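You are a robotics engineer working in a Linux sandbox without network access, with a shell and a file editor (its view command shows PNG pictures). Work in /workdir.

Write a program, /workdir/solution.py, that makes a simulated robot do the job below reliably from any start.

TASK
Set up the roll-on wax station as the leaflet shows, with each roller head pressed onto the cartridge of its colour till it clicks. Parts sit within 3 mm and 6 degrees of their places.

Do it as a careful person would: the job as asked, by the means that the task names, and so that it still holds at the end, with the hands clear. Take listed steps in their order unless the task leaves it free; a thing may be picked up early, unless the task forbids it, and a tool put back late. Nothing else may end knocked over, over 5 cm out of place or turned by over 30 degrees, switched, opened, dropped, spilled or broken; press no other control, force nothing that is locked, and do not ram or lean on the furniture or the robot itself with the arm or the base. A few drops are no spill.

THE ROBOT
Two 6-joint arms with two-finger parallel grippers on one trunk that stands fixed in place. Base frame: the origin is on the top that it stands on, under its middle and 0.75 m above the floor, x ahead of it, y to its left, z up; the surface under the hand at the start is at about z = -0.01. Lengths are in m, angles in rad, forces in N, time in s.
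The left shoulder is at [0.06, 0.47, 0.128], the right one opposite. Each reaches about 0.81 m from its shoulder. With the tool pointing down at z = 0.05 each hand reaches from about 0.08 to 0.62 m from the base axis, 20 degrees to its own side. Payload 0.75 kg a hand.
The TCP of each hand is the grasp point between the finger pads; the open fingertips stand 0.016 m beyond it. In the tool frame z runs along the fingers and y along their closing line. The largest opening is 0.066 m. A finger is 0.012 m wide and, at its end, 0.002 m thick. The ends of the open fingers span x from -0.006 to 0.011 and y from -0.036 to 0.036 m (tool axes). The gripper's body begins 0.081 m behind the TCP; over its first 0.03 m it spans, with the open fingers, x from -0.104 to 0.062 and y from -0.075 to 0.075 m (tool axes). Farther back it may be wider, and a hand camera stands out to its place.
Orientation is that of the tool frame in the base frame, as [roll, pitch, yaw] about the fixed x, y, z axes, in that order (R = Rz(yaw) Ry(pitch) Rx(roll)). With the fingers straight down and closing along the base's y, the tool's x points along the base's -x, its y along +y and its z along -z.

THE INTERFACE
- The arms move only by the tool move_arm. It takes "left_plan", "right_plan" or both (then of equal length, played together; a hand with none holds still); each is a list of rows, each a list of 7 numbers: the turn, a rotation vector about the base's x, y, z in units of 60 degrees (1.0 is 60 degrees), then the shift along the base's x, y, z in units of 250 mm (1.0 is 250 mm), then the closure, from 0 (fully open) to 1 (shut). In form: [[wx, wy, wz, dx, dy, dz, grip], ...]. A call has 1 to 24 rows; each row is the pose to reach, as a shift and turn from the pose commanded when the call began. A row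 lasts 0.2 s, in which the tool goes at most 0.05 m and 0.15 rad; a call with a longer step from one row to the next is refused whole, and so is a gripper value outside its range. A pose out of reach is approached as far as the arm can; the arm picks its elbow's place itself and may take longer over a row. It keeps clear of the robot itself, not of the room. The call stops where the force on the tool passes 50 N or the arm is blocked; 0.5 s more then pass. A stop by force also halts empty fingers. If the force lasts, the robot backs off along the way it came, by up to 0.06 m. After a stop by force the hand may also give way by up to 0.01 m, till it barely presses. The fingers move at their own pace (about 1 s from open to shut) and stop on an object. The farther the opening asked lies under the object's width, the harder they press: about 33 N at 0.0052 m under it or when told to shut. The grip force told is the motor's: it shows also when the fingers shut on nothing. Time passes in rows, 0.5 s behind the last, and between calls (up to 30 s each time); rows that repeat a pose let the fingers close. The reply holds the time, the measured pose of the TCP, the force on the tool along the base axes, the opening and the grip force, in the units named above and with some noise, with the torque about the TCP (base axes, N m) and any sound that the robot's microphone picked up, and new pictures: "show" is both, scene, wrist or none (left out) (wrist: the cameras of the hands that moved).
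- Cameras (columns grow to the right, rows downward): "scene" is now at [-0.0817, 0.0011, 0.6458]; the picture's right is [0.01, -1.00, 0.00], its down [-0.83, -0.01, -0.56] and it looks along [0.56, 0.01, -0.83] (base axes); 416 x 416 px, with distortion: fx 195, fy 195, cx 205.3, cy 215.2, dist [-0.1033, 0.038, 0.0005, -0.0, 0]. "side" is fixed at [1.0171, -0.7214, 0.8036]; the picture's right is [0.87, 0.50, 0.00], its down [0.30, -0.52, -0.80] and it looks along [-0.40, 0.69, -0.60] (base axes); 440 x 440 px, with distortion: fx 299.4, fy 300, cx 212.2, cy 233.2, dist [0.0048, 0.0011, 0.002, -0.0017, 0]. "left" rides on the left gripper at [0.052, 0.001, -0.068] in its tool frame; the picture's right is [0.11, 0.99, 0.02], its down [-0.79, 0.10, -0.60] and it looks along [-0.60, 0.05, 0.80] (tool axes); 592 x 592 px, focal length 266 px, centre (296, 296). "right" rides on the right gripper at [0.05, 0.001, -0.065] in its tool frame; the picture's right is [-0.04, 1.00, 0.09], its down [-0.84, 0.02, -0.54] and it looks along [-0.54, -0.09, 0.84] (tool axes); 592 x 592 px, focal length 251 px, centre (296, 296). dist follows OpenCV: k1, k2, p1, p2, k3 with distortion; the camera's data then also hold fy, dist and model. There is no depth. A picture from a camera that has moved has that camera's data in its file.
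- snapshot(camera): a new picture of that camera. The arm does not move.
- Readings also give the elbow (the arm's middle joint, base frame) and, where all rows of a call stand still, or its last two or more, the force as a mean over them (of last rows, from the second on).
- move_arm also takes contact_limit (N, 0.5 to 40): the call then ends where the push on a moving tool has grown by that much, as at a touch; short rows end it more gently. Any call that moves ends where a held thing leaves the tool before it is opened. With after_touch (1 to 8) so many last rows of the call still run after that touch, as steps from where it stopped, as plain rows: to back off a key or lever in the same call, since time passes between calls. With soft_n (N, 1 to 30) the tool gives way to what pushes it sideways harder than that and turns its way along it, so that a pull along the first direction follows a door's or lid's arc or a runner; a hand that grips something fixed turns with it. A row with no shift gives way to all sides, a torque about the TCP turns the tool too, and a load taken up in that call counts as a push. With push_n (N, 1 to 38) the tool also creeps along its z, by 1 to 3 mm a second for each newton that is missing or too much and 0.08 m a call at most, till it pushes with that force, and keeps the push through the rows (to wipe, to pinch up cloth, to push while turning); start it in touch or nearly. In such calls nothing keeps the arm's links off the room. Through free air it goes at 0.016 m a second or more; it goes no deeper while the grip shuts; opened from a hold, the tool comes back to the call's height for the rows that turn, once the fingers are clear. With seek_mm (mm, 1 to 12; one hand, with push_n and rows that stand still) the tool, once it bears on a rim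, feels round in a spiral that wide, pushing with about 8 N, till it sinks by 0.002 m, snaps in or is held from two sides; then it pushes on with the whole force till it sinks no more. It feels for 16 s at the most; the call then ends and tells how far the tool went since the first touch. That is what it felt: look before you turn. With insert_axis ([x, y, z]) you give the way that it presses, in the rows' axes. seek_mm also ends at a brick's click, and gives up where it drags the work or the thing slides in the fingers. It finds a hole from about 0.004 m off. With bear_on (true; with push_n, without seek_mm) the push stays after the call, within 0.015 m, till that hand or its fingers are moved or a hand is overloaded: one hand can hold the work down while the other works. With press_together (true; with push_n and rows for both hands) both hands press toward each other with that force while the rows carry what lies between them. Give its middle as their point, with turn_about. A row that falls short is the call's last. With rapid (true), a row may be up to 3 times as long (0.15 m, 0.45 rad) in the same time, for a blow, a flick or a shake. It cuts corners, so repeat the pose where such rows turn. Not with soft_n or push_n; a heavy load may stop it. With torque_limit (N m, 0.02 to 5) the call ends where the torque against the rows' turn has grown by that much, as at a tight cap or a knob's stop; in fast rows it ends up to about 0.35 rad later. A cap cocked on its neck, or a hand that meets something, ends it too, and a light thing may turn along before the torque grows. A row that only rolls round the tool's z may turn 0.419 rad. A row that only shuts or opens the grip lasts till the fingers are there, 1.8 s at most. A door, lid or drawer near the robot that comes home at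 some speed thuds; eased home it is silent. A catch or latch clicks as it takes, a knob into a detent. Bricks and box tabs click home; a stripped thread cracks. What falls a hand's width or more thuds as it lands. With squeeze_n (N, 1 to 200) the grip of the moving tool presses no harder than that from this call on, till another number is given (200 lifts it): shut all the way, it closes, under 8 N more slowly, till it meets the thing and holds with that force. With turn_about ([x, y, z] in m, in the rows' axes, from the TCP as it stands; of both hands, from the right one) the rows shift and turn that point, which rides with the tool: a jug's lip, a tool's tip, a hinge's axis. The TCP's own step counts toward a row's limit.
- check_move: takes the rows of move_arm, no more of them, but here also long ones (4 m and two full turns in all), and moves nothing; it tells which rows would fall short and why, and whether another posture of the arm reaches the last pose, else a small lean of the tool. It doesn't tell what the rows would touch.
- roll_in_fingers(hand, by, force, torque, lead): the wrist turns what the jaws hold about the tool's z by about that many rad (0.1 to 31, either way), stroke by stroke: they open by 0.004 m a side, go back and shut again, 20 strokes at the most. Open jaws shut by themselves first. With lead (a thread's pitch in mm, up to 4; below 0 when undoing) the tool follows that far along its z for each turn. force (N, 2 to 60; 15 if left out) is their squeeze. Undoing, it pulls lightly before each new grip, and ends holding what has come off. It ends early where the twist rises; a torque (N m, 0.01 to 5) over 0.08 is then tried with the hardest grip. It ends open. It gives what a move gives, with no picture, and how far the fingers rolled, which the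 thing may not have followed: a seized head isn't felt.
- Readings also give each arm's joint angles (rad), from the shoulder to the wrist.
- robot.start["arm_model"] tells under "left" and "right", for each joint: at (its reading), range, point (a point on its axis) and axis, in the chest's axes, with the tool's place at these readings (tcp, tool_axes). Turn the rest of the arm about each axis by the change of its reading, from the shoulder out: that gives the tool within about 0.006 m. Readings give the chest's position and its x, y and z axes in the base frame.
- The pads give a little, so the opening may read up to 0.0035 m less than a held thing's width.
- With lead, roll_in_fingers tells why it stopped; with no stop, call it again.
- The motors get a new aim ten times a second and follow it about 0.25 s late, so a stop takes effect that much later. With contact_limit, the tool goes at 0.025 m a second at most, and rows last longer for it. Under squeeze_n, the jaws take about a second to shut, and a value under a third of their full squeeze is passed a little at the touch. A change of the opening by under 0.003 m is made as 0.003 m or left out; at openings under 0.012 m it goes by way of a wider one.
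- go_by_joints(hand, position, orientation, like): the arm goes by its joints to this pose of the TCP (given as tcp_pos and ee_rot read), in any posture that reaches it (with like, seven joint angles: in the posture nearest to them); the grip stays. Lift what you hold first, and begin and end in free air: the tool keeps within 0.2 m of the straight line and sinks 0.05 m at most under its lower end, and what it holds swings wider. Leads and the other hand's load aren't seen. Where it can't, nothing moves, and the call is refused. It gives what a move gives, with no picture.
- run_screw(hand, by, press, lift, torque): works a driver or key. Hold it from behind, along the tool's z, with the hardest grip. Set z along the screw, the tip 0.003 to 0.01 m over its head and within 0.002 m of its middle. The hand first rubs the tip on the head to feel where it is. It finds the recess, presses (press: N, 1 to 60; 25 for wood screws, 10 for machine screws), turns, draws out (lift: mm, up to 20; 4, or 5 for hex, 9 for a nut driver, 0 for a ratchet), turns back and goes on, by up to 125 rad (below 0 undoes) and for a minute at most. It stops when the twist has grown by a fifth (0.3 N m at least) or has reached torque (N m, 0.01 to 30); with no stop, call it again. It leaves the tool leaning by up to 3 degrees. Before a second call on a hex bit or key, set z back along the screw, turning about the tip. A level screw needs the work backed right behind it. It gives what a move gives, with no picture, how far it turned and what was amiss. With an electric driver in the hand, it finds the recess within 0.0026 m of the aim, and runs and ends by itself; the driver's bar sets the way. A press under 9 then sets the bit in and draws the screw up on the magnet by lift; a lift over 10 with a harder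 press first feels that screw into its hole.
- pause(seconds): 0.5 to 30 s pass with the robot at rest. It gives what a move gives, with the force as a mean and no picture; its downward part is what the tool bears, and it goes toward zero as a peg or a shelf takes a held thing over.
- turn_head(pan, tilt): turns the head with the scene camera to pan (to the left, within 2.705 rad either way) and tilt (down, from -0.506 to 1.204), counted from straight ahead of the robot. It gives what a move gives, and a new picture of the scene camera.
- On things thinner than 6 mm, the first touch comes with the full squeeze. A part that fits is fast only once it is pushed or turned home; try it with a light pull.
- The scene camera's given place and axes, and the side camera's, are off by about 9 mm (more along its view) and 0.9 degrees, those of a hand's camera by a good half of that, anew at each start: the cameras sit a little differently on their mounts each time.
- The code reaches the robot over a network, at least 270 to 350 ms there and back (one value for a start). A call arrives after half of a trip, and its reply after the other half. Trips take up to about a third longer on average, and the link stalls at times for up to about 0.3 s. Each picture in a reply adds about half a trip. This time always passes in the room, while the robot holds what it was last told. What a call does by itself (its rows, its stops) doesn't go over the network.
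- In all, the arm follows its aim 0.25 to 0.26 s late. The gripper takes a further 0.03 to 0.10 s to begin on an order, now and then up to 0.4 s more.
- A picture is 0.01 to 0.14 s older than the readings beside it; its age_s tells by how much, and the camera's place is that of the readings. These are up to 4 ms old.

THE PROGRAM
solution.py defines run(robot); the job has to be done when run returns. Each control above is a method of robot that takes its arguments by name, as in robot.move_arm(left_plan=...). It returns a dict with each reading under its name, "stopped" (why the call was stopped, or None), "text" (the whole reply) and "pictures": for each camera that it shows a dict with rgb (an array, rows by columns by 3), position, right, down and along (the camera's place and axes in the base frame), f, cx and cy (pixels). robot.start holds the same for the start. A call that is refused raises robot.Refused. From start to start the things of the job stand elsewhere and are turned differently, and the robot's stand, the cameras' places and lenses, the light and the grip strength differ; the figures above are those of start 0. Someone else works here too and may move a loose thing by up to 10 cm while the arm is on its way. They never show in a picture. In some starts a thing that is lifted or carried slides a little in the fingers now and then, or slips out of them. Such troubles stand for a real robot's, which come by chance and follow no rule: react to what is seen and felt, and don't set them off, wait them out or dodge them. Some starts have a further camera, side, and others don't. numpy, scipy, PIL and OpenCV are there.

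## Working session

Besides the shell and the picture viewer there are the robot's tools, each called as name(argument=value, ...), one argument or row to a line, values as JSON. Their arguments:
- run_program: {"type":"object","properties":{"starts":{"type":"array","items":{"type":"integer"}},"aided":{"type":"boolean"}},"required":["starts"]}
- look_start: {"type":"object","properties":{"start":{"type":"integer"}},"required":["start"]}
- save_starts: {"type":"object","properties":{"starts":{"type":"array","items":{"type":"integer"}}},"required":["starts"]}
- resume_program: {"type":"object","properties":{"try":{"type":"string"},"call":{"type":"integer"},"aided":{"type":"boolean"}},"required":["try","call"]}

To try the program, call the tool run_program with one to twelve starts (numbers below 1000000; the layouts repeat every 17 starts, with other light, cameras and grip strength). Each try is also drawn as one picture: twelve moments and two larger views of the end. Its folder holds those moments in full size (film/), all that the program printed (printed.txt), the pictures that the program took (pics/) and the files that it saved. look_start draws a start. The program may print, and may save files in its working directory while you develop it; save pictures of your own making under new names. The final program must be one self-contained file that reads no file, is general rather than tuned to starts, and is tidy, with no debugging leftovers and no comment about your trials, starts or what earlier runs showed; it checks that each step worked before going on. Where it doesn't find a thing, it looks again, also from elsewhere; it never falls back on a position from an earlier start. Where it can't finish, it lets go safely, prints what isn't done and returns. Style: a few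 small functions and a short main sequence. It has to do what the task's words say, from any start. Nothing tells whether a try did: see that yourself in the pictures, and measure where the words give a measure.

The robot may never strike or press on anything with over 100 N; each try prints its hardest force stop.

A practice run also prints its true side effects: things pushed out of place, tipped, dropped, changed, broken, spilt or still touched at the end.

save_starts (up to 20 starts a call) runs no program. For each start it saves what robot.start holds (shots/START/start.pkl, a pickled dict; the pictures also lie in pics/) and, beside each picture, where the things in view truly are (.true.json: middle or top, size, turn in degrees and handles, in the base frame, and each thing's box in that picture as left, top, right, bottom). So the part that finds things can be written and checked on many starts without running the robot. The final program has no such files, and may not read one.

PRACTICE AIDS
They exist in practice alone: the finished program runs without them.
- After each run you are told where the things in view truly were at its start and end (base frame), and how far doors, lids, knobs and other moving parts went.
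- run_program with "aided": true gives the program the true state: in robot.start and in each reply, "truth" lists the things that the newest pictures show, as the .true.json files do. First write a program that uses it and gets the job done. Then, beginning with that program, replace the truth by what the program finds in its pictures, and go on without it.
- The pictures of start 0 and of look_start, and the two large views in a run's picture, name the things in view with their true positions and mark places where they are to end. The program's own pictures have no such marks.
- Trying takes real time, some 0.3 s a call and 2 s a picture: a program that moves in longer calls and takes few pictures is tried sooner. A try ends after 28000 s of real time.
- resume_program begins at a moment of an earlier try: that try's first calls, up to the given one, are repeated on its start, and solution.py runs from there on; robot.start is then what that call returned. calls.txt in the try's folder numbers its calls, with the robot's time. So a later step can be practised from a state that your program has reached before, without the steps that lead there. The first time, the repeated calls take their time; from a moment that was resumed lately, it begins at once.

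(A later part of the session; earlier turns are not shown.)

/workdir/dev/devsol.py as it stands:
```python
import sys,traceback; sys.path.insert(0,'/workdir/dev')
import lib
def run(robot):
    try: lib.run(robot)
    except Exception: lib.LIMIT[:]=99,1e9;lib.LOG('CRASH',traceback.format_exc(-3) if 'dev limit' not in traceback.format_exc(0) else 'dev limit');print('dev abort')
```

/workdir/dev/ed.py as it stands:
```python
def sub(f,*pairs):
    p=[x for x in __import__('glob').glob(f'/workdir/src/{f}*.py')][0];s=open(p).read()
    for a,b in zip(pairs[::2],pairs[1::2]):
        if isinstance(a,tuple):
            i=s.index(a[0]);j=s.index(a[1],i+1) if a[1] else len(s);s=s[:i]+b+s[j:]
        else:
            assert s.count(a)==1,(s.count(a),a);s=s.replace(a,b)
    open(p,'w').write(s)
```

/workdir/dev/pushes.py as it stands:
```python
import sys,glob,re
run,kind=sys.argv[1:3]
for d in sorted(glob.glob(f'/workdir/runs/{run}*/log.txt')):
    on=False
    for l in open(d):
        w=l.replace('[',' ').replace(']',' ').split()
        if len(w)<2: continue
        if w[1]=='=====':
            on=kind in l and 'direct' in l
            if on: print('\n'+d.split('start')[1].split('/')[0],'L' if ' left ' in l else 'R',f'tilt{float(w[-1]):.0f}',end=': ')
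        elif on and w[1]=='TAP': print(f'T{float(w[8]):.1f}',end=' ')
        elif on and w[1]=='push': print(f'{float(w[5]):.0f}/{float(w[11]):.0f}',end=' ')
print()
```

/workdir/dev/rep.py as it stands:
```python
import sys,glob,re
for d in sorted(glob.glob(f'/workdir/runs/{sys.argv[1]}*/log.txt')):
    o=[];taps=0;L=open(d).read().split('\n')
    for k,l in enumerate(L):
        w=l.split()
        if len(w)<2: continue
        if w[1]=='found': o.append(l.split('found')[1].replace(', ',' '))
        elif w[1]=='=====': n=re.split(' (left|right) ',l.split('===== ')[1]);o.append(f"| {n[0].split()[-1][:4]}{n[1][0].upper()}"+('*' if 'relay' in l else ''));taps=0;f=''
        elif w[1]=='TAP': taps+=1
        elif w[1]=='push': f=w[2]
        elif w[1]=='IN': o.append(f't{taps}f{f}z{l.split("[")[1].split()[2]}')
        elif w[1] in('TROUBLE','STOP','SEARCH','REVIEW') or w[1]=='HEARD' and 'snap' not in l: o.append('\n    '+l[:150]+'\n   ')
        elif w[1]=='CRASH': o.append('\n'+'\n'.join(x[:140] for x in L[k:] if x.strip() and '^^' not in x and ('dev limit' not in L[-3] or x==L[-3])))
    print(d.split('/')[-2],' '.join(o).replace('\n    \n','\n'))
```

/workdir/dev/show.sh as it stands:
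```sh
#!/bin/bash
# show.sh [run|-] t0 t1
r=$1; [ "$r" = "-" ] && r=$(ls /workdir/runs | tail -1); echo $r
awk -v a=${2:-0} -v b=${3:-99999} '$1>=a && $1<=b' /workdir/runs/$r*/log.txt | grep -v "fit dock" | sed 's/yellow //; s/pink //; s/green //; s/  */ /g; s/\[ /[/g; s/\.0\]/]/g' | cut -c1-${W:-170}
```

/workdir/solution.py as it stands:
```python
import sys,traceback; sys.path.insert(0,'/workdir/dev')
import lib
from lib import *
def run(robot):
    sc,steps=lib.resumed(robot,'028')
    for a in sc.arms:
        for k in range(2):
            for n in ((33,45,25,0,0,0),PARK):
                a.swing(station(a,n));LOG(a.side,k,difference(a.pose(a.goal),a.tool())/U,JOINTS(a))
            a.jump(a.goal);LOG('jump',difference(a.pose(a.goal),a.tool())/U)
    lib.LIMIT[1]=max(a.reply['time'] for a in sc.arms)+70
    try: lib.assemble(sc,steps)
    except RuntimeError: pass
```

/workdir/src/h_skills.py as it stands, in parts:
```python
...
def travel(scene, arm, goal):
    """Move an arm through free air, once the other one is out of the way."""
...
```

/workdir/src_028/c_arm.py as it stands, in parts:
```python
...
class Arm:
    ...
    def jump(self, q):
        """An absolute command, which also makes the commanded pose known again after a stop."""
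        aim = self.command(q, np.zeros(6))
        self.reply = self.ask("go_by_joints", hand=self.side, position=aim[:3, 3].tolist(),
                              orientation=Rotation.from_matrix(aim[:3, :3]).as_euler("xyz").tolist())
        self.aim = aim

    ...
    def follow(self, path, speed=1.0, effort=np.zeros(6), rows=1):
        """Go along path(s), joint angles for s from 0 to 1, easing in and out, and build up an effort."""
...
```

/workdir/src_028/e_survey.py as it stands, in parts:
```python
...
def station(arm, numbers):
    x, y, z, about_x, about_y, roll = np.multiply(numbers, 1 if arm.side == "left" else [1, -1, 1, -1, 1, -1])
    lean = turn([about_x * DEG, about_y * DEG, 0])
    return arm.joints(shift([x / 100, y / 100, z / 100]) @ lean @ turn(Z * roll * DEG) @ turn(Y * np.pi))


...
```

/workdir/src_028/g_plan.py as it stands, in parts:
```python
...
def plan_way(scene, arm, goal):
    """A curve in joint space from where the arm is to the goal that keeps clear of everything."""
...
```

```bash
cd /workdir && W=130 dev/show.sh - | grep -v "track\|TAP\|fit\|hand"
```

```text
034_start49
1842 left 0 [3.3 -2.7 -0.92 0.02 0.19 -0.41] [-0.5 0.77 -0.53 0. -0.05 -0.09] [-1. 1. 1. 0.37 -1. -1. ] [0. 0. 0. 0. 0. 0.]
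1844 left 0 [1.9 -1.1 0.3 0.07 0.14 -0.28] [-0.38 0.42 -0.4 0.09 0.11 -0.09] [1. -1. -1. 1. 1. 1.] [0. 0. 0. 0. 0. 0.]
1845 jump [0.76 0.46 1.2 0.25 -0.05 -0.16]
1846 left 1 [-0.27 -0.63 0.07 0.09 -0.12 0.18] [-0.21 -0.11 0.09 0.1 -0.09 -0.38] [-1. 1. 1. 0.37 -1. -1. ] [0. 0. 0. 0. 0. 0.]
1848 left 1 [-1.4 0.16 -0.1 0.24 -0.02 0.03] [-0.13 -0.28 0.25 0.24 -0.01 -0.11] [1. -1. -1. 1. 1. 1.] [0. 0. 0. 0. 0. 0.]
1849 jump [-1.2 0.24 0.29 0.25 -0.03 -0.04]
1854 right 0 [-1.0 -0.44 0.29 0.07 0.12 -0.02] [-0.13 -0.12 0.05 0.08 0.18 -0.11] [-1. 1. -1. -1. 1. 1.] [0. 0. 0. 0. 0. 0.]
1855 right 0 [-1.5 1.6 1.2 -0.23 -0.19 -0.05] [0.51 -0.41 0.11 -0.22 0.09 0.52] [-1. -1. -1. -0.43 1. -1. ] [0. 0. 0. 0. 0. 0.]
1856 jump [-1.1 0.76 1.2 -0.18 -0.3 0.01]
1858 right 1 [0.19 -1.1 -0.32 -0.22 0.03 -0.01] [-0.08 0.04 0.02 -0.22 -0.02 -0.08] [1. 1. 1. -1. -1. 1.] [0. 0. 0. 0. 0. 0.]
1859 right 1 [1.9 -0.44 1.2 -0.1 0.21 -0.16] [0.05 0.52 -0.65 -0.13 0.33 0.19] [-1. -1. -1. -0.43 1. -1. ] [0. 0. 0. 0. 0. 0.]
1860 jump [1.2 -0.74 2.6 -0.12 -0.19 -0.11]
1860 ===== cover left direct cost 2.7 width 0.028 tilt [29.9 30.1]
1877 at grip [0.7 -0.31 0.44 0.02 0.1 -0.04]
1879 gripped 0.0281 0.0279 16.6 [-0.41 0.3 -0.86 0.08 0.05 -0.01]
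1891 over [0.02 -0.49 4.4 -0.19 0.23 0.33] [-0.02 -0.32 0.35 0.13 -0.41 -0.25] [-1. -0.28 1. 1. -1. 1. ] [0. 0. 0. 0. 0. 0.]
1894 settled [-0.26 0.24 2.1 0.01 0.13 0.13] [-0.02 -0.14 0.46 -0.06 -0.46 -0.03] [0.17 -1. 1. 0.51 1. 0.54] [0.01 0.01 0. -0.01 0
1897 down [-0.7 -0.02 1.9 -0.39 0.56 0.17] [-0.07 -0.53 -0.43 0.14 0.2 -0.34] [0.16 -1. 1. -1. -1. 1. ] [0.01 0.01 0. -0.01 0.01 0
1900 over [-0.16 0.29 3.6 0 0.11 -0.16] [0.02 -0.06 0.02 -0.14 -0. 0.19] [-0.81 1. 1. 1. -1. -1. ] [0.01 0.01 0. -0.01 0.01 0.06]
1900 settled [-0.16 0.29 3.6 0 0.11 -0.16] [0.02 -0.06 0.02 -0.14 -0. 0.19] [-0.81 1. 1. 1. -1. -1. ] [0.01 0.01 0. -0.01 0.01 0.0
1903 down [-2.1 0.13 1.4 -0.26 0.92 -0.07] [-0. -0.44 -0.38 -0.33 -0.08 0.09] [-0.81 -0.68 1. -1. -1. 1. ] [0.01 0.01 0. -0.01 0.0
1907 over [-0.81 -0.28 1.0 -0.09 0.13 -0.15] [-0. 0.06 0.32 -0.12 -0.48 0.31] [-1. 1. 1. 0.09 -1. 1. ] [0.01 0.01 0. -0.01 0.01 0.
1910 settled [0.24 -0.31 4.3 -0.19 0.13 -0.07] [0.02 -0.2 0.13 0.03 -0.12 0.14] [0.04 1. -1. -1. -0.33 1. ] [0.01 -0.01 -0.07 0.01
1913 down [-0.02 -0.1 -5.9 -0.03 0.01 0.05] [-0.01 -0.02 0.01 0.04 -0.04 -0.05] [0.04 -0.74 1. -1. -1. 1. ] [0.01 -0.01 -0.07 0.01
1914 push 3 [0.72 1.0 16.9 0.25 -0.36 -0.33] [0.8 0.7 3] [0 0]
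1916 push 3 [1.8 0.49 4.1 0.42 -0.8 0.2] [0.7 -2.0 2.1] [0.09 -0.05]
1918 push 3 [-1.8 0.76 0.58 0.23 0.25 0.14] [1.6 -2.2 8.6] [0.1 -0.26]
1920 push 5 [-0.44 0.45 0.01 0.25 0.07 -0.18] [2.0 -2.5 9.6] [0.34 0.31]
1922 push 5 [-0.45 0.46 -0.09 0.25 0.07 -0.18] [1.0 -2.1 10.4] [0.34 0.31]
1923 push 5 [-0.47 0.51 -0.09 0.26 0.18 -0.17] [2.9 -4.1 10.3] [0.34 0.31]
```

```bash
cd /workdir && for k in cover warmer cartridge head carton; do echo -n "$k: "; cat runs/0{18,19,21,26,28}_start*/log.txt | grep "TAP $k 0" | tr -d '[]' | awk '$9>-2.4{printf "%.1f\n",$9}' | sort -n | tr '\n' ' '; echo; done; python3 dev/pushes.py 028 cover; python3 dev/pushes.py 028 head; grep -h "gripped 0.02[12]" runs/0{19,21,28}_start*/log.txt | awk '{printf "%d\n",$5}' | sort -n | uniq -c | tr '\n' ' ' | tr -s ' '
```

```text
cover: -2.2 0.3 0.8 1.0 1.1 1.4 1.5 1.5 1.8 1.8 2.0 2.0 2.1 2.5 2.7 3.0 
warmer: -2.0 -2.0 -1.8 -1.4 -1.2 
cartridge: -2.3 -1.4 -0.9 0.3 1.1 3.0 
head: -2.1 -1.9 -1.8 -1.7 -1.7 -1.7 -1.4 -1.3 -1.2 -1.0 -0.9 -0.7 -0.7 -0.7 -0.6 -0.6 -0.6 -0.5 -0.5 -0.4 -0.3 -0.3 -0.2 -0.2 -0.2 -0.1 -0.1 -0.1 -0.0 0.0 0.0 0.0 0.0 0.0 0.0 0.0 0.2 0.3 0.3 0.3 0.3 0.3 0.4 0.5 1.1 1.5 1.6 1.6 2.8 10.4 
carton: -1.9 -1.0 1.6 

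48 R tilt24: T-5.6 16/1 2/1 1/7 0/12 0/11 
48 L tilt18: T-3.5 18/2 4/-0 0/11 0/12 0/9 
48 L tilt6: T1.1 T0.7 T-6.6 16/1 4/2 -0/10 -1/8 -1/12 
49 R tilt0: T-7.2 14/0 3/1 0/7 -0/12 -0/12 
49 L tilt30: T3.0 T3.0 T2.0 T1.9 32/2 32/6 T2.2 T1.7 32/3 32/4 T1.7 T2.5 T1.8 32/3 32/4 T2.5 T1.5 32/3 32/4 T-1.0 20/-2 7/1 1/8 1/3 1/5 
49 L tilt12: T2.1 T2.1 T2.5 T2.6 32/3 32/4 32/4 T2.4 T2.6 32/4 32/5 T2.4 T3.4 T3.1 T1.9 31/3 24/1 19/4 18/7 18/-1 18/1 
49 L tilt12: 
49 L tilt30: T1.5 T1.3 T1.1 31/4 31/5 
50 R tilt12: T-6.7 14/2 0/1 -0/8 -0/8 -0/9 
50 L tilt18: T-5.9 14/2 1/1 -1/10 -1/10 -1/8 
50 L tilt6: T0.3 T-4.8 16/1 5/1 -1/10 -1/10 -1/10 
59 R tilt6: T-7.6 15/2 4/3 -0/9 -0/8 -0/11 
59 L tilt24: T2.0 T-5.0 15/1 1/2 1/10 1/10 1/11 
59 L tilt6: T1.8 T1.6 T-4.7 17/1 5/2 0/11 0/10 0/11 

48 R tilt24: T0.0 T0.0 T0.0 6/4 5/12 5/14 4/18 3/20 2/24 2/22 -2/24 
48 R tilt12: T0.0 T-0.1 T-0.0 6/9 6/13 6/16 5/19 4/22 3/24 -3/30 
48 R tilt6: T-0.1 T-0.5 T-0.9 6/8 6/11 4/17 4/20 4/22 -0/22 
49 R tilt24: T0.0 T0.0 T-0.0 6/7 6/11 6/13 6/17 4/20 4/20 4/21 4/28 -1/30 
49 R tilt6: 
49 L tilt30: T0.0 T-0.5 T0.0 6/4 5/10 4/16 3/18 3/21 3/24 -2/26 
49 R tilt0: T0.0 T-0.2 T-0.5 6/8 6/11 6/17 4/20 4/24 -0/24 
50 R tilt24: T-0.5 T-0.6 T-1.0 5/4 5/8 1/16 
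50 R tilt6: 
50 R tilt6: T-1.9 T-4.2 2/3 0/12 
50 R tilt24: T-1.7 T-1.6 1/7 
59 L tilt6: 
59 L tilt6: T0.0 T-1.3 6/8 5/9 4/15 4/19 3/23 -1/24 
59 R tilt6: T0.0 T0.0 T-0.7 6/5 6/10 4/17 4/18 4/20 -0/19 
59 R tilt6: T-0.7 T-0.8 T-0.8 6/9 6/14 4/16 4/18 4/22 -0/25 
 1 20 6 21 7 22 4 23 4 26 2 27 2 28 5 29 14 32 17 33 
```

```bash
cd /workdir/dev && python3 - <<'E'
from ed import sub
sub('b_','Fitting("warmer", 100, 32.5,','Fitting("warmer", 100, 34.3,')
sub('h_',('def travel','def look'),'''def travel(scene, arm, goal):
    """Move an arm through free air, once the other one is out of the way."""
    for other in scene.arms:
        if other is not arm:
            park(scene, other)
    arm.bias, arm.droop = np.zeros(6), 0
    if is_parked(arm):
        arm.jump(arm.goal)        # a stop of the other arm resets this one's command, too
    arm.follow(plan_way(scene, arm, goal))


def is_parked(arm):
    return abs(arm.goal - station(arm, PARK)).max() < 0.05


def park(scene, arm):
    if not is_parked(arm):
        arm.follow(plan_way(scene, arm, station(arm, PARK)))


''',
'if lean > 5 * DEG and height','if lean > 6 * DEG and height')
sub('f_','and lean < 4 * DEG)','and lean < 7 * DEG)','aside < (5 if deep else 1.5) * MM','aside < (5 if deep else 2) * MM')
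E
cd ..; for d in runs/0{14,15,16,17,18,19,20,21,28}_start*; do [ -f $d/log.txt ] && echo -n "${d#runs/0}:$(grep -c '=====' $d/log.txt)/$(grep -c 'STOP.*held thing' $d/log.txt) "; done; echo; grep -h "TROUBLE.*held thing" runs/*/log.txt | cut -c1-50
```

```text
14_start10:0/0 15_start10:0/0 18_start10:16/0 18_start13:16/1 18_start14:14/0 18_start15:15/0 18_start16:20/2 18_start20:14/0 18_start21:8/0 18_start24:12/0 19_start13:1/0 19_start15:15/0 19_start21:24/1 19_start24:8/2 21_start36:8/0 21_start39:5/0 21_start40:15/0 21_start41:2/0 21_start43:19/1 21_start45:21/0 21_start46:15/0 28_start47:6/0 28_start48:15/0 28_start49:23/1 28_start50:18/0 28_start51:0/0 28_start59:17/0 
352 TROUBLE warmer the left arm stopped: stopped i
455 TROUBLE yellow cartridge the right arm stopped
750 TROUBLE green cartridge the right arm stopped:
406 TROUBLE warmer the left arm stopped: stopped i
394 TROUBLE warmer the left arm stopped: stopped i
744 TROUBLE green cartridge the right arm stopped:
482 TROUBLE carton the left arm stopped: stopped i
1343 TROUBLE pink head the right arm stopped in ro
```

```bash
cd /workdir && cp dev/devsol.py solution.py && sed -i "s/elif w\[1\] in('TROUBLE','STOP','SEARCH','REVIEW') or w\[1\]=='HEARD' and 'snap' not in l/elif w[1] in('TROUBLE','SEARCH','REVIEW') or w[1]=='STOP' and 'held thing' not in l or w[1]=='HEARD' and 'snap' not in l and 'stopped' not in l/; s/l\[:150\]/re.sub(r'array|; the commanded.*','',l)[:130]/" dev/rep.py && cd dev && OMP_NUM_THREADS=1 timeout 500 python3 mock.py 48
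```

```text
48 ok cpu 65 sim 910 moves 15 
   yellow cartridge right relay [0.14 0.06] lean 90 cost 25.7 width 0.050 tilt [0.74 0.15] 
   yellow cartridge left relay [0.43 0.22] lean 0 cost 15.3 width 0.050 tilt [24.1 65.9]
```

run_program(
  starts=[51,52,53,54,55,56],
)

```text
start 51: the program ran to its end; ended at 1721 s after 859 calls; force stops 0; side effects: none; picture: runs/035_start51/film.png
truly, at the start (base frame, m): wax strip carton middle [0.298, 0.307, 0.045], turned 95.0 degrees; roll-on warmer middle [0.399, 0.446, 0.038], turned 158.0 degrees; honey wax cartridge middle [0.521, -0.345, 0.05], turned 42.0 degrees; roller cover middle [0.347, 0.213, 0.024], turned 130.0 degrees; roll-on warmer middle [0.494, 0.251, 0.045], turned -163.0 degrees; rose wax cartridge middle [0.474, 0.105, 0.05], turned -60.0 degrees; roller cover middle [0.174, 0.34, 0.005], turned 118.0 degrees; roll-on warmer middle [0.482, 0.03, 0.045], turned 54.0 degrees; aloe wax cartridge middle [0.63, -0.395, 0.002], turned 92.0 degrees; roller cover middle [0.285, -0.002, 0.024], turned 7.0 degrees; wide roller head middle [0.329, -0.439, 0.001], turned -172.0 degrees; medium roller head middle [0.361, -0.357, 0.014], turned 95.0 degrees; narrow roller head middle [0.369, -0.194, 0.014], turned 78.0 degrees; wax warmer dock middle [0.381, -0.014, 0.017], turned -85.0 degrees; wax kit board middle [0.381, -0.014, 0.001], turned -85.0 degrees; wax station leaflet middle [0.656, -0.002, 0.123], turned -86.0 degrees
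truly, at the end (base frame, m): wax strip carton middle [0.414, -0.011, 0.06], turned 95.0 degrees; roll-on warmer middle [0.365, -0.015, 0.06], turned 95.0 degrees; honey wax cartridge middle [0.358, 0.066, 0.08], turned 94.0 degrees; roller cover middle [0.363, -0.015, 0.134], turned 95.0 degrees; roll-on warmer middle [0.372, -0.096, 0.06], turned 95.0 degrees; rose wax cartridge middle [0.364, -0.015, 0.08], turned -85.0 degrees; roller cover middle [0.358, 0.065, 0.134], turned -85.0 degrees; roll-on warmer middle [0.358, 0.066, 0.06], turned 95.0 degrees; aloe wax cartridge middle [0.372, -0.096, 0.081], turned 95.0 degrees; roller cover middle [0.372, -0.095, 0.134], turned 95.0 degrees; wide roller head middle [0.358, 0.066, 0.14], turned -85.0 degrees; medium roller head middle [0.364, -0.015, 0.141], turned -85.0 degrees; narrow roller head middle [0.372, -0.095, 0.141], turned 95.0 degrees
The pink cartridge: it has not come home in its place.
The pink cartridge: it is not seen to sit in its place after it was pressed.
The pink cartridge: it is not seen to sit in its place after it was pressed.
The yellow head: it is no longer where it was seen.
The wax station is set up.

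start 52: the program ran to its end; ended at 1684 s after 1032 calls; force stops 0; side effects: none; picture: runs/035_start52/film.png
truly, at the start (base frame, m): wax strip carton middle [0.265, 0.322, 0.051], turned 95.0 degrees; roll-on warmer middle [0.448, 0.442, 0.044], turned 30.0 degrees; honey wax cartridge middle [0.481, -0.145, 0.056], turned 64.0 degrees; roller cover middle [0.308, 0.227, 0.03], turned 55.0 degrees; roll-on warmer middle [0.456, 0.341, 0.051], turned -30.0 degrees; rose wax cartridge middle [0.492, -0.293, 0.056], turned 21.0 degrees; roller cover middle [0.197, 0.383, 0.03], turned -100.0 degrees; roll-on warmer middle [0.423, 0.234, 0.051], turned -81.0 degrees; aloe wax cartridge middle [0.593, -0.33, 0.007], turned -62.0 degrees; roller cover middle [0.256, -0.009, 0.03], turned 120.0 degrees; wide roller head middle [0.336, -0.332, 0.019], turned 85.0 degrees; medium roller head middle [0.326, -0.268, 0.019], turned 95.0 degrees; narrow roller head middle [0.327, -0.191, 0.019], turned 99.0 degrees; wax warmer dock middle [0.351, -0.002, 0.023], turned -85.0 degrees; wax kit board middle [0.351, -0.002, 0.006], turned -85.0 degrees; wax station leaflet middle [0.62, 0.01, 0.128], turned -86.0 degrees
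truly, at the end (base frame, m): wax strip carton middle [0.384, 0.001, 0.067], turned 95.0 degrees; roll-on warmer middle [0.328, 0.078, 0.067], turned -85.0 degrees; honey wax cartridge middle [0.328, 0.078, 0.087], turned 95.0 degrees; roller cover middle [0.334, -0.003, 0.141], turned 95.0 degrees; roll-on warmer middle [0.335, -0.004, 0.067], turned -85.0 degrees; rose wax cartridge middle [0.334, -0.003, 0.087], turned 95.0 degrees; roller cover middle [0.328, 0.077, 0.141], turned 95.0 degrees; roll-on warmer middle [0.342, -0.085, 0.067], turned -85.0 degrees; aloe wax cartridge middle [0.342, -0.086, 0.087], turned 95.0 degrees; roller cover middle [0.342, -0.086, 0.141], turned -85.0 degrees; wide roller head middle [0.328, 0.078, 0.147], turned 95.0 degrees; medium roller head middle [0.334, -0.003, 0.147], turned -85.0 degrees; narrow roller head middle [0.342, -0.086, 0.147], turned 95.0 degrees
The yellow cartridge: it has not come home in its place.
The pink cartridge: it has not come home in its place.
The green cartridge: it has not come home in its place.
The wax station is set up.

start 53: the program ran to its end; ended at 1456 s after 731 calls; force stops 0; side effects: none; picture: runs/035_start53/film.png
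truly, at the start (base frame, m): wax strip carton middle [0.259, 0.255, 0.05], turned 94.0 degrees; roll-on warmer middle [0.319, 0.373, 0.042], turned -162.0 degrees; honey wax cartridge middle [0.397, -0.481, 0.047], turned -168.0 degrees; roller cover middle [0.288, 0.16, 0.03], turned 94.0 degrees; roll-on warmer middle [0.417, 0.382, 0.042], turned -33.0 degrees; rose wax cartridge middle [0.437, -0.18, 0.055], turned -29.0 degrees; roller cover middle [0.224, 0.155, 0.03], turned -86.0 degrees; roll-on warmer middle [0.439, 0.102, 0.05], turned -91.0 degrees; aloe wax cartridge middle [0.511, -0.358, 0.047], turned 112.0 degrees; roller cover middle [0.136, 0.0, 0.022], turned -19.0 degrees; wide roller head middle [0.313, -0.325, 0.019], turned 86.0 degrees; medium roller head middle [0.237, -0.495, 0.007], turned 158.0 degrees; narrow roller head middle [0.299, -0.238, 0.019], turned 87.0 degrees; wax warmer dock middle [0.335, -0.06, 0.022], turned -86.0 degrees; wax kit board middle [0.335, -0.06, 0.006], turned -86.0 degrees; wax station leaflet middle [0.605, -0.09, 0.129], turned -88.0 degrees
truly, at the end (base frame, m): wax strip carton middle [0.367, -0.058, 0.065], turned 94.0 degrees; roll-on warmer middle [0.324, -0.14, 0.065], turned 94.0 degrees; honey wax cartridge middle [0.314, 0.018, 0.084], turned -86.0 degrees; roller cover middle [0.315, 0.018, 0.137], turned -86.0 degrees; roll-on warmer middle [0.32, -0.06, 0.065], turned -86.0 degrees; rose wax cartridge middle [0.319, -0.06, 0.084], turned 94.0 degrees; roller cover middle [0.319, -0.06, 0.137], turned -86.0 degrees; roll-on warmer middle [0.315, 0.018, 0.065], turned -87.0 degrees; aloe wax cartridge middle [0.324, -0.139, 0.084], turned -86.0 degrees; roller cover middle [0.324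, -0.14, 0.137], turned -86.0 degrees; wide roller head middle [0.314, 0.018, 0.143], turned -87.0 degrees; medium roller head middle [0.319, -0.06, 0.143], turned 94.0 degrees; narrow roller head middle [0.324, -0.139, 0.143], turned 94.0 degrees
The cover: it is no longer where it was seen.
The wax station is set up.

start 54: the program ran to its end; ended at 1256 s after 652 calls; force stops 0; side effects: none; picture: runs/035_start54/film.png
truly, at the start (base frame, m): wax strip carton middle [0.351, 0.395, 0.053], turned 83.0 degrees; roll-on warmer middle [0.461, -0.321, 0.053], turned -43.0 degrees; honey wax cartridge middle [0.532, 0.441, 0.058], turned 73.0 degrees; roller cover middle [0.382, 0.284, 0.031], turned -20.0 degrees; roll-on warmer middle [0.544, 0.309, 0.053], turned 34.0 degrees; rose wax cartridge middle [0.415, -0.148, 0.058], turned 83.0 degrees; roller cover middle [0.294, 0.297, 0.031], turned -97.0 degrees; roll-on warmer middle [0.497, 0.128, 0.053], turned 26.0 degrees; aloe wax cartridge middle [0.332, -0.312, 0.058], turned 73.0 degrees; roller cover middle [0.255, -0.009, 0.031], turned 12.0 degrees; wide roller head middle [0.286, -0.217, 0.02], turned -97.0 degrees; medium roller head middle [0.276, -0.301, 0.02], turned -97.0 degrees; narrow roller head middle [0.321, -0.127, 0.02], turned -96.0 degrees; wax warmer dock middle [0.368, 0.048, 0.024], turned -97.0 degrees; wax kit board middle [0.368, 0.048, 0.007], turned -97.0 degrees
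truly, at the end (base frame, m): wax strip carton middle [0.403, 0.044, 0.069], turned 83.0 degrees; roll-on warmer middle [0.342, -0.036, 0.069], turned 83.0 degrees; honey wax cartridge middle [0.363, 0.133, 0.09], turned -97.0 degrees; roller cover middle [0.353, 0.049, 0.147], turned -97.0 degrees; roll-on warmer middle [0.352, 0.049, 0.069], turned -97.0 degrees; rose wax cartridge middle [0.352, 0.05, 0.09], turned 83.0 degrees; roller cover middle [0.362, 0.133, 0.147], turned -97.0 degrees; roll-on warmer middle [0.363, 0.134, 0.069], turned -97.0 degrees; aloe wax cartridge middle [0.342, -0.036, 0.09], turned 83.0 degrees; roller cover middle [0.342, -0.036, 0.147], turned 83.0 degrees; wide roller head middle [0.363, 0.133, 0.153], turned 83.0 degrees; medium roller head middle [0.352, 0.05, 0.153], turned -97.0 degrees; narrow roller head middle [0.342, -0.036, 0.153], turned -97.0 degrees
The wax station is set up.

start 55: the program ran to its end; ended at 1420 s after 757 calls; force stops 0; side effects: wax warmer1 is still touched; picture: runs/035_start55/film.png
truly, at the start (base frame, m): wax strip carton middle [0.226, 0.309, 0.053], turned 96.0 degrees; roll-on warmer middle [0.366, 0.364, 0.053], turned 173.0 degrees; honey wax cartridge middle [0.361, -0.366, 0.058], turned 135.0 degrees; roller cover middle [0.276, 0.211, 0.031], turned 96.0 degrees; roll-on warmer middle [0.405, 0.292, 0.053], turned 174.0 degrees; rose wax cartridge middle [0.435, -0.059, 0.058], turned -26.0 degrees; roller cover middle [0.138, 0.353, 0.031], turned -9.0 degrees; roll-on warmer middle [0.412, 0.032, 0.053], turned 100.0 degrees; aloe wax cartridge middle [0.485, -0.282, 0.058], turned 131.0 degrees; roller cover middle [0.145, -0.104, 0.012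], turned 122.0 degrees; wide roller head middle [0.319, -0.284, 0.02], turned 103.0 degrees; medium roller head middle [0.295, -0.22, 0.02], turned -85.0 degrees; narrow roller head middle [0.313, -0.378, 0.02], turned -81.0 degrees; wax warmer dock middle [0.32, -0.018, 0.024], turned -84.0 degrees; wax kit board middle [0.32, -0.018, 0.007], turned -84.0 degrees; wax station leaflet middle [0.582, 0.011, 0.129], turned -83.0 degrees
truly, at the end (base frame, m): wax strip carton middle [0.356, -0.014, 0.068], turned 96.0 degrees; roll-on warmer middle [0.305, -0.019, 0.068], turned 96.0 degrees; honey wax cartridge middle [0.297, 0.063, 0.108], turned 95.0 degrees; roller cover middle [0.276, 0.212, 0.031], turned 96.0 degrees; roll-on warmer middle [0.297, 0.066, 0.088], turned -84.0 degrees; rose wax cartridge middle [0.435, -0.059, 0.058], turned -26.0 degrees; roller cover middle [0.138, 0.353, 0.031], turned -9.0 degrees; roll-on warmer middle [0.314, -0.102, 0.068], turned 96.0 degrees; aloe wax cartridge middle [0.486, -0.281, 0.058], turned 131.0 degrees; roller cover middle [0.145, -0.104, 0.012], turned 122.0 degrees; wide roller head middle [0.319, -0.284, 0.02], turned 103.0 degrees; medium roller head middle [0.295, -0.22, 0.02], turned -85.0 degrees; narrow roller head middle [0.313, -0.378, 0.02], turned -81.0 degrees; wax warmer dock middle [0.321, -0.017, 0.024], turned -84.0 degrees; wax kit board middle [0.321, -0.017, 0.007], turned -84.0 degrees; wax station leaflet middle [0.582, 0.011, 0.129], turned -83.0 degrees
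The yellow cartridge: it has not come home in its place.
The yellow cartridge: it has not come home in its place.
The table: the warmer is no longer in its place.
The warmer: it is not in sight.
The warmer: it tipped in the fingers when it was pushed.
Freeing the left hand: something is in the way where it was to be put down.
Freeing the left hand: something is in the way where it was to be put down.
The warmer: it tipped in the fingers when it was pushed.
dev abort

start 56: the program ran to its end; ended at 1916 s after 1068 calls; force stops 0; side effects: none; picture: runs/035_start56/film.png
truly, at the start (base frame, m): wax strip carton middle [0.29, 0.247, 0.046], turned -92.0 degrees; roll-on warmer middle [0.328, 0.356, 0.038], turned -144.0 degrees; honey wax cartridge middle [0.446, -0.168, 0.05], turned -165.0 degrees; roller cover middle [0.316, 0.105, 0.025], turned -122.0 degrees; roll-on warmer middle [0.479, 0.191, 0.046], turned -63.0 degrees; rose wax cartridge middle [0.313, -0.425, 0.05], turned -168.0 degrees; roller cover middle [0.243, 0.148, 0.025], turned -92.0 degrees; roll-on warmer middle [0.441, -0.019, 0.046], turned 144.0 degrees; aloe wax cartridge middle [0.533, -0.469, 0.002], turned -93.0 degrees; roller cover middle [0.12, -0.115, 0.017], turned 25.0 degrees; wide roller head middle [0.287, -0.354, 0.014], turned 89.0 degrees; medium roller head middle [0.207, -0.52, 0.001], turned 86.0 degrees; narrow roller head middle [0.294, -0.272, 0.014], turned 73.0 degrees; wax warmer dock middle [0.334, -0.085, 0.017], turned -92.0 degrees; wax kit board middle [0.334, -0.085, 0.001], turned -92.0 degrees; wax station leaflet middle [0.605, -0.108, 0.123], turned -92.0 degrees
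truly, at the end (base frame, m): wax strip carton middle [0.368, -0.085, 0.061], turned 88.0 degrees; roll-on warmer middle [0.316, -0.165, 0.061], turned 87.0 degrees; honey wax cartridge middle [0.322, -0.001, 0.081], turned -93.0 degrees; roller cover middle [0.321, -0.001, 0.135], turned -93.0 degrees; roll-on warmer middle [0.319, -0.083, 0.061], turned -92.0 degrees; rose wax cartridge middle [0.319, -0.083, 0.081], turned -92.0 degrees; roller cover middle [0.315, -0.166, 0.135], turned -93.0 degrees; roll-on warmer middle [0.322, -0.002, 0.061], turned 88.0 degrees; aloe wax cartridge middle [0.316, -0.166, 0.081], turned -93.0 degrees; roller cover middle [0.319, -0.083, 0.135], turned 88.0 degrees; wide roller head middle [0.322, -0.001, 0.142], turned -93.0 degrees; medium roller head middle [0.319, -0.083, 0.142], turned -92.0 degrees; narrow roller head middle [0.316, -0.166, 0.142], turned 87.0 degrees
The green head: it is no longer where it was seen.
The cover: it does not go into its seat.
The wax station is set up.
```

```bash
cd /workdir && python3 dev/rep.py 035
```

```text
035_start51  [85 67 71 71 80 76 74 68 67 68 81 79 71] | cartL t1f4z0.77 | warmL t1f11z0.29 | warmL t1f7z-0.12 | warmR t1f11z0.13 | cartR t1f18z0.31 | cartL t1f11z51.7 
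    583 TROUBLE pink cartridge it has not come home in its place
    | cartL t0f27z4.3 
    661 TROUBLE pink cartridge it is not seen to sit in its place after it was pressed
    | cartL t0f12z0.25 
    720 TROUBLE pink cartridge it is not seen to sit in its place after it was pressed
    t0f12z1.3 | cartR* | cartR* | cartR t1f20z0.9 | headR* | headL 
    1071 TROUBLE yellow head it is no longer where it was seen
    1126 SEARCH NEAR yellow head [0.14 0.08 0] (([0.14, 0.08, 0.01]), ([0.01, -0.01, 1]), 76)
    | headL t2f7z0.24 | headR t2f3z1.4 | headR t2f3z1.6 | coveR t1f5z0.47 | coveL t1f5z0.01 | coveL* | coveL* | coveL t1f5z0.26
035_start52  [79 73 83 75 80 72 84 82 78 86 82 75 74] | cartL t1f4z0.18 | warmL t1f11z0.07 | warmL t1f7z0.37 | warmL t1f7z0.41 | cartR t1f22z26.2 
    524 TROUBLE yellow cartridge it has not come home in its place
    | cartL t0f27z0.52 | cartR t2f22z36.1 
    694 TROUBLE pink cartridge it has not come home in its place
    | cartR t0f36z1.4 | cartR* | cartR* | cartR t1f14z65.4 
    980 TROUBLE green cartridge it has not come home in its place
    | cartR t0f22z0.17 | headR t3f26z0.96 | headR t3f23z0.89 | headR t3f23z0.92 | coveR t1f5z-0.09 | coveL t1f5z0.55 | coveL t3f5z0.48
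035_start53  [89 66 81 70 81 70 84 83 78 80 84 77 76] | cartL t1f4z-0.2 | warmL t1f11z0.44 | warmL t1f11z0.24 | warmL t1f11z0.6 | cartR t2f23z0.66 | cartR t2f20z0.57 | cartR t2f14z0.96 | headR t3f15z1.2 | headR* | headR t3f27z0.99 | headR t3f23z0.68 | coveR t1f5z0.65 | coveR t3f5z0.29 | coveL 
    1301 TROUBLE cover it is no longer where it was seen
    1358 SEARCH NEAR cover [0.29 0.16 0.03] (([0.34, 0.11, 0.03]), ([-0.01, 0.01, 1]), 82)
    | coveL t1f5z0.44
035_start54  [78 70 77 67 81 72 88 86 84 84 79 74 71] | cartL t1f4z0.08 | warmR t1f11z0.45 | warmL t1f7z0.26 | warmL t1f7z0.08 | cartL t2f7z1.1 | cartR t2f7z0.32 | cartR t1f7z0.36 | headR t3f23z-0.06 | headR t3f23z1.3 | headR t3f28z0.82 | coveR t2f5z-0.46 | coveL t2f5z0.16 | coveL t7f5z-0.12
035_start55  [83 76 76 75 89 76 84 83 78 72 82 80 80] | cartL t1f4z0.02 | warmR t1f7z0.19 | warmL t1f11z0.62 | warmL t1f12z1.0 | cartR t2f19z0.74 
    560 TROUBLE yellow cartridge it has not come home in its place
    | cartL t2f45z11.2 
    686 TROUBLE yellow cartridge it has not come home in its place
    708 TROUBLE table the warmer is no longer in its place
    t2f45z11.6 
    777 SEARCH NEAR warmer [0.29 0.06 0.07] False
    857 SEARCH NEAR yellow cartridge [0.3 0.06 0.17] False
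    857 TROUBLE warmer it is not in sight
    894 SEARCH TABLE
    | warmL 
    1163 TROUBLE warmer it tipped in the fingers when it was pushed
    1181 TROUBLE recover something is in the way where it was to be put down
    1207 TROUBLE recover something is in the way where it was to be put down
    | warmL 
1420 CRASH dev limit
035_start56  [82 67 80 66 82 71 87 79 77 83 85 74 73] | cartL t1f4z0.15 | warmL t1f11z0.54 | warmL t1f7z0.62 | warmL t2f7z0.54 | cartR t1f22z1.1 | cartR t1f35z0.77 | cartR* | cartR* | cartR t1f35z0.04 | headR t3f23z0.8 | headR* | headR t3f27z0.56 | headR 
    1238 TROUBLE green head it is no longer where it was seen
    1298 SEARCH NEAR green head [0.29 -0.27 0.01] (([0.22, -0.23, 0.01]), ([-0, -0.01, 1]), 74)
    | headR t2f19z1 | coveR 
    1622 TROUBLE cover it does not go into its seat
    | coveR t2f5z0.64 | coveR t2f5z0.74 | coveL t2f5z0.06
```

```bash
cd /workdir && W=110 dev/show.sh 035_start55 480 710 | grep -v "over\|settled\|down"; W=110 dev/show.sh 035_start52 480 510 | grep -v "over\|settled\|down"; W=110 dev/show.sh 035_start52 945 965 | grep -v "over\|settled\|down";  W=110 dev/show.sh 035_start51 548 740 | grep -v "over\|settled\|down\|push\|track"
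```

```text
035_start55
480 gripped 0.0226 0.0232 33.0 [0.35 -0.7 -0.49 -0.13 -0.02 0.05]
483 hand cartridge [-0.15 0.13 0.11 -0.16 -0.07 0.22] 0.77 0.77 81 #38
493 hand cartridge [0.08 0.3 0.11 0.23 0.13 -0.12] 0.78 0.78 81 #39
493 track warmer [0 -0.2 0.03 0.01 -0 0.13] [10.5] [11] #41
502 hand cartridge [0.02 0.07 0.07 -0.05 -0.21 -0.07] 0.74 0.74 81 #42
502 TAP cartridge 0 [0 0] [0.94 0.86 -2.7 0.18 0.34 -0.06] [2.1 4.8 2.8] droop 0.0 0.0226 32.2
504 hand cartridge [0.02 0.09 0.24 0.03 -0.68 -0.11] 0.79 0.79 81 #43
504 track warmer [0.06 -0.59 0.02 0.02 0 0.09] [12.7] [17] #45
510 hand cartridge [0.04 0.06 -0.08 -0.03 0.01 -0.13] 0.77 0.77 81 #46
510 TAP cartridge 1 [-0 0] [0.76 1.2 -2.8 0.21 0.22 -0.01] [3.3 5.5 2.9] droop 0.0 0.0226 32.7
513 push 3 [-0.12 1.4 75.4 0.05 0.37 -0.15] [0.8 2.1 6.8] [0 0]
513 hand cartridge [0.02 0.06 -0.04 -0 -0 -0.12] 0.74 0.74 81 #47
515 push 3 [-0.16 1.4 73.7 0.08 0.55 -0.23] [2.6 5.5 5.9] [0 0]
515 hand cartridge [0.01 0.05 -0.01 -0.01 -0.05 -0.12] 0.75 0.75 81 #48
518 push 7 [0.41 0.35 69.7 -0.28 0.07 0] [0.2 2.6 6.5] [0 0]
518 hand cartridge [-0.01 0.11 -0.04 0.1 -0.05 -0.19] 0.76 0.76 81 #49
520 push 7 [0.62 -0.11 66.4 -0.15 0.26 -0.01] [1.8 6.0 7.2] [0 0]
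520 hand cartridge [-0.04 0.08 -0.02 0.1 -0.13 -0.17] 0.77 0.77 81 #50
523 push 11 [3.1 -0.99 53.3 -0.57 -0.77 0.01] [0.1 3.9 8.1] [0.09 0.16]
523 hand cartridge [-0.38 -0 -0.13 0.16 -0.37 -0.28] 0.74 0.74 81 #51
527 push 9 [2.5 -1.3 30.9 -0.5 -0.47 0.29] [1.9 5.7 8.3] [0.24 0.72]
527 hand cartridge [-0.35 0.02 -0.21 0.1 -0.34 -0.26] 0.68 0.68 121 #52
531 push 8 [2.5 -1.5 7.4 -0.84 -0.65 0.36] [0.2 0.5 8.1] [0.45 1.3]
531 hand cartridge [-0.3 0.02 -0.31 -0.01 -0.45 -0.18] 0.63 0.63 161 #53
534 push 7 [0.36 -0.77 1.2 -0.63 -0.18 -0.05] [1.0 -0.8 12.8] [0.44 1.7]
536 push 11 [0.1 -0.62 1.1 -0.44 -0.05 0.13] [-0.9 1.1 14.3] [0.44 1.7]
537 push 15 [0.4 -0.67 1.1 -0.44 -0.16 0.13] [0.5 1.8 17.3] [0.44 1.7]
539 push 19 [0.5 -0.69 1.1 -0.44 -0.16 0.13] [0 1.7 19.5] [0.44 1.7]
560 track warmer [0.6 -0.16 0.51 -0.01 0.01 -0.22] [30.0 21.6 30.6] [31.0 26.0 34] #55
560 fit cartridge [-0.5 0.85 0.61 -3.9 0.48 0.19] 0.82 0.82 [31.0 47.0 52.6] #56
560 IN PLACE cartridge [-0.94 -2.8 0.74 -3.9 0.48 0.19] 0.82
560 TROUBLE cartridge it has not come home in its place
567 ===== cartridge left direct cost 4.2 width 0.023 tilt [6.5 6.2]
587 fit cartridge [0.22 0.02 0.05 0 0.01 -0.18] 0.80 0.80 [33] #57
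587 fit cartridge [0 -0.02 0.02 -0 0 -0.05] 0.77 0.77 [16.0 32] #58
591 at grip [0.52 0.16 0.96 0.11 -0.2 0.21]
592 gripped 0.023 0.0232 32.8 [-0.44 0.16 -0.95 -0.03 0.01 0.22]
595 hand cartridge [-13.3 0.5 12.1 0.3 -0.8 0.03] 0.58 0.60 241 #59
604 hand cartridge [5.2 0.39 3.5 0.27 -14.1 0.12] 0.55 0.61 161 #60
604 track warmer [0.09 0.12 0.01 -0.01 0 0.03] [6.5] [35] #62
615 hand cartridge [0.7 0.16 0.8 -0.34 -4.0 0.41] 0.68 0.69 121 #63
615 TAP cartridge 0 [0 0] [7.3 0.54 -8.9 0.04 -3.6 -0.54] [4.1 -7.6 0.3] droop 0.0 0.0228 32.5
618 hand cartridge [0.06 0.04 -0.09 -0.05 0.12 0.04] 0.71 0.71 81 #64
618 track warmer [0.5 -0.01 0.01 -0 0.02 0.02] [10.4] [15] #66
626 hand cartridge [0.04 0.09 -0.04 -0.03 -0.14 0.07] 0.78 0.78 81 #67
626 TAP cartridge 1 [-0 0] [-0.61 -1.0 -8.3 -0.32 0.47 -0.13] [4.8 -8.6 0.6] droop 0.0 0.0228 33.8
629 push 3 [0.36 -1.1 63.1 -0.42 0.41 0.11] [4.2 -8.2 -0.1] [0 0]
629 hand cartridge [0.08 0.06 -0.08 -0.03 -0.05 0.03] 0.77 0.77 81 #68
633 push 3 [-0.58 -0.96 38.6 -0.37 0.55 0.02] [3.9 -8.0 -0.7] [0.25 0.34]
633 hand cartridge [0.11 0.11 -0.15 -0.05 -0.16 0.06] 0.76 0.76 81 #69
636 push 3 [-0.15 -1.5 14.0 -0.38 0.41 -0.1] [3.2 -6.7 -0.4] [0.25 0.34]
636 hand cartridge [0.07 0.11 -0.03 -0.09 -0.08 0.06] 0.78 0.78 81 #70
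640 push 3 [2.7 -0.61 8.3 0.15 -1.2 0.02] [0.5 -2.5 7.5] [0.39 0.47]
640 hand cartridge [-0.41 0.22 0.23 -0.07 0.31 -0.03] 0.71 0.71 81 #71
642 push 7 [4.4 1.9 8.0 0.56 -1.5 0.02] [2.3 -5.7 16.2] [0.56 0.55]
644 push 11 [4.2 1.8 7.3 0.43 -1.1 -0.12] [0.5 -2.4 10.5] [0.25 1]
646 push 12 [4.3 1.7 7.3 0.44 -1.3 -0.03] [3.6 -8.0 13.5] [-0.22 1.8]
647 push 16 [4.3 1.4 7.6 0.56 -1.5 -0.15] [5.0 -7.2 22.7] [-0.58 2.5]
649 push 20 [4.5 1.3 7.6 0.56 -1.5 -0.15] [4.2 -7.5 22.3] [-0.69 2.8]
650 push 24 [5.9 2.7 7.1 0.8 -1.8 -0.34] [3.2 -6.1 26.2] [-0.78 3.4]
652 push 26 [5.7 2.1 7.4 0.87 -2.1 -0.42] [5.8 -9.8 21.1] [-1.4 4.4]
654 push 30 [5.6 2.1 7.4 0.87 -2.1 -0.42] [3.6 -6.2 29] [-1.5 4.8]
655 push 34 [8.2 3.0 6.4 1.1 -2.6 -0.53] [5.7 -9.4 34.9] [-1.7 5.2]
657 push 36 [8.2 2.7 6.7 1.1 -2.8 -0.63] [7.6 -13.1 31.3] [-2.2 6.6]
658 push 37 [7.9 2.4 7.0 1.3 -3.2 -0.66] [7.4 -14.4 32.6] [-2.6 7.8]
660 push 41 [7.9 2.3 7.0 1.3 -3.2 -0.66] [5.0 -9.5 36.5] [-2.6 8.4]
662 push 45 [8.4 1.8 5.0 1.2 -3.2 -0.74] [3.4 -5.8 39] [-2.6 8.9]
662 hand cartridge [-2.6 1.0 1.6 -0.03 -3.8 -0.48] 0.57 0.65 161 #72
665 hand cartridge [0.04 0.01 -0.02 -0.07 -0.06 0] 0.74 0.74 81 #73
665 PUSHED 4.211716564333521 7.313862580270606
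686 track warmer [0.2 0.57 0.02 -0.03 0 -0.14] [21.8 7.0 14.1] [43.0 42.0 47] #75
686 fit cartridge [-1.3 -0.79 11.2 0.73 -1.1 4] 0.18 0.23 [48.0 62.0 71.4] #76
686 IN PLACE cartridge [-0.25 -0.08 11.2 0.73 -1.1 4] 0.23
686 TROUBLE cartridge it has not come home in its place
708 track warmer [-0.07 -0.04 -0.06 0.01 0 -0.04] [13.8 13.5 19.6] [44.0 68.0 68] #78
708 TROUBLE table the warmer is no longer in its place
035_start52
480 push 15 [-0.67 1.1 77.0 0.23 -0.1 0.03] [3.0 3.7 18.3] [0.09 0.06]
482 push 19 [-4.1 3.3 74.9 0.53 0.6 0.28] [0 -1.1 18.8] [0.29 0.27]
482 hand cartridge [-1.2 0.06 0.68 0.58 -1 -0.79] 0.73 0.75 81 #44
484 push 19 [-3.5 3.1 71.9 0.84 1.0 0.57] [-1.4 -3.1 20.6] [1.5 2]
484 hand cartridge [-0.55 -0.26 -0.29 0.28 -0.32 -0.14] 0.71 0.71 81 #45
487 push 19 [-2.8 3.0 68.6 0.94 0.9 0.45] [0.9 -0.5 22.6] [2.3 2.8]
487 hand cartridge [-0.53 -0.23 -0.32 0.26 -0.33 -0.16] 0.72 0.72 81 #46
490 push 19 [-2.2 2.9 66.4 0.94 0.84 0.56] [1.3 0.1 22.5] [2.8 3.3]
490 hand cartridge [-2.2 -0.21 0.69 0.44 1.8 -0.18] 0.71 0.71 81 #47
493 push 23 [-3.4 3.3 60.0 1.2 1.1 0.52] [1.8 2.1 23.7] [3.2 3.5]
493 hand cartridge [-2.2 -0.12 0.94 0.61 1.0 -0.37] 0.71 0.72 81 #48
496 push 22 [-3.6 3.2 48.5 1.3 1.1 0.54] [1.4 2.4 23.7] [3.6 4]
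496 hand cartridge [-3.1 -0.11 0.43 0.31 2.4 -0.34] 0.71 0.71 81 #49
500 push 22 [-3.3 2.5 25.7 1.3 1.1 0.47] [0.8 1.0 22.4] [3.9 4.6]
500 hand cartridge [-1.6 -0.11 -1.7 0.18 -2.6 -0.18] 0.59 0.65 121 #50
502 hand cartridge [-0.01 0.01 -0.04 0.08 -0.01 0.01] 0.71 0.71 81 #51
502 PUSHED 27.86300861527222 1.7611114123637297
035_start52
946 push 3 [-0.46 0.6 76.8 0.29 0.33 -0.04] [-1.3 -0.3 7.8] [0 0]
947 push 7 [-0.62 0.4 76.6 0.06 0.27 -0.07] [-2.5 -3.6 8.6] [0 0]
949 push 11 [-0.45 0.27 76.1 0.06 0.27 -0.07] [0.2 1.2 15] [0 0]
951 push 15 [0.43 -0.44 69.2 -0.39 -0.2 0.02] [-1.8 0.7 13.8] [0 0]
951 hand cartridge [0.02 -0.05 -0.05 -0.08 -0.13 0.06] 0.75 0.75 81 #101
954 push 14 [-0.16 0.39 65.3 0.56 0.68 -0.13] [0.2 0.3 17.4] [0 0]
954 hand cartridge [-2.5 0.07 1.9 -0.04 4.3 0.06] 0.68 0.69 121 #102
957 hand cartridge [0.09 0.03 -0.06 -0.1 -0.03 -0.07] 0.77 0.77 81 #103
957 PUSHED 64.05605479899764 3.550350752856048
035_start51
552 hand cartridge [-0.37 0.08 -0.2 -0.36 -0.57 -0.04] 0.77 0.77 81 #57
555 hand cartridge [-0.35 0.11 -0.26 -0.25 -0.43 -0.06] 0.81 0.81 41 #58
558 hand cartridge [-0.82 -0.11 -3.6 -0.18 -2.0 0.1] 0.67 0.68 121 #59
561 hand cartridge [0.07 0.03 -0.11 -0.06 0.28 0.01] 0.75 0.75 81 #60
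561 PUSHED 54.615451437363575 1.617517437289213
583 fit cartridge [-2.9 -0.42 51.7 0.45 -1.8 0.14] 0.29 0.69 [53.8 43.4 54.6] #63
583 IN PLACE cartridge [-1.3 -0.01 51.7 0.45 -1.8 0.14] 0.69
583 TROUBLE cartridge it has not come home in its place
589 ===== PRESS cartridge left direct 0
605 fit cartridge [1.0 1.2 -0 -0 -0 0.64] 0.73 0.74 [32] #64
661 fit cartridge [-0.94 0.73 4.3 -1.7 -2.0 -1.3] 0.48 0.63 [36.6 35.0 43.8] #67
661 IN PLACE cartridge [0.88 -0.86 4.3 -1.7 -2.0 -1.3] 0.63
661 TROUBLE cartridge it is not seen to sit in its place after it was pressed
668 ===== PRESS cartridge left direct 0
676 fit cartridge [-0.25 -0.22 -0.04 0.01 -0.01 0.06] 0.80 0.80 [30] #68
720 fit cartridge [0.2 -0.35 0.25 -0.01 0.03 -0.8] 0.48 0.48 [37.2 42.4 47.4] #71
720 IN PLACE cartridge [0.18 -0.36 0.25 -0.01 0.03 -0.8] 0.48
720 TROUBLE cartridge it is not seen to sit in its place after it was pressed
```

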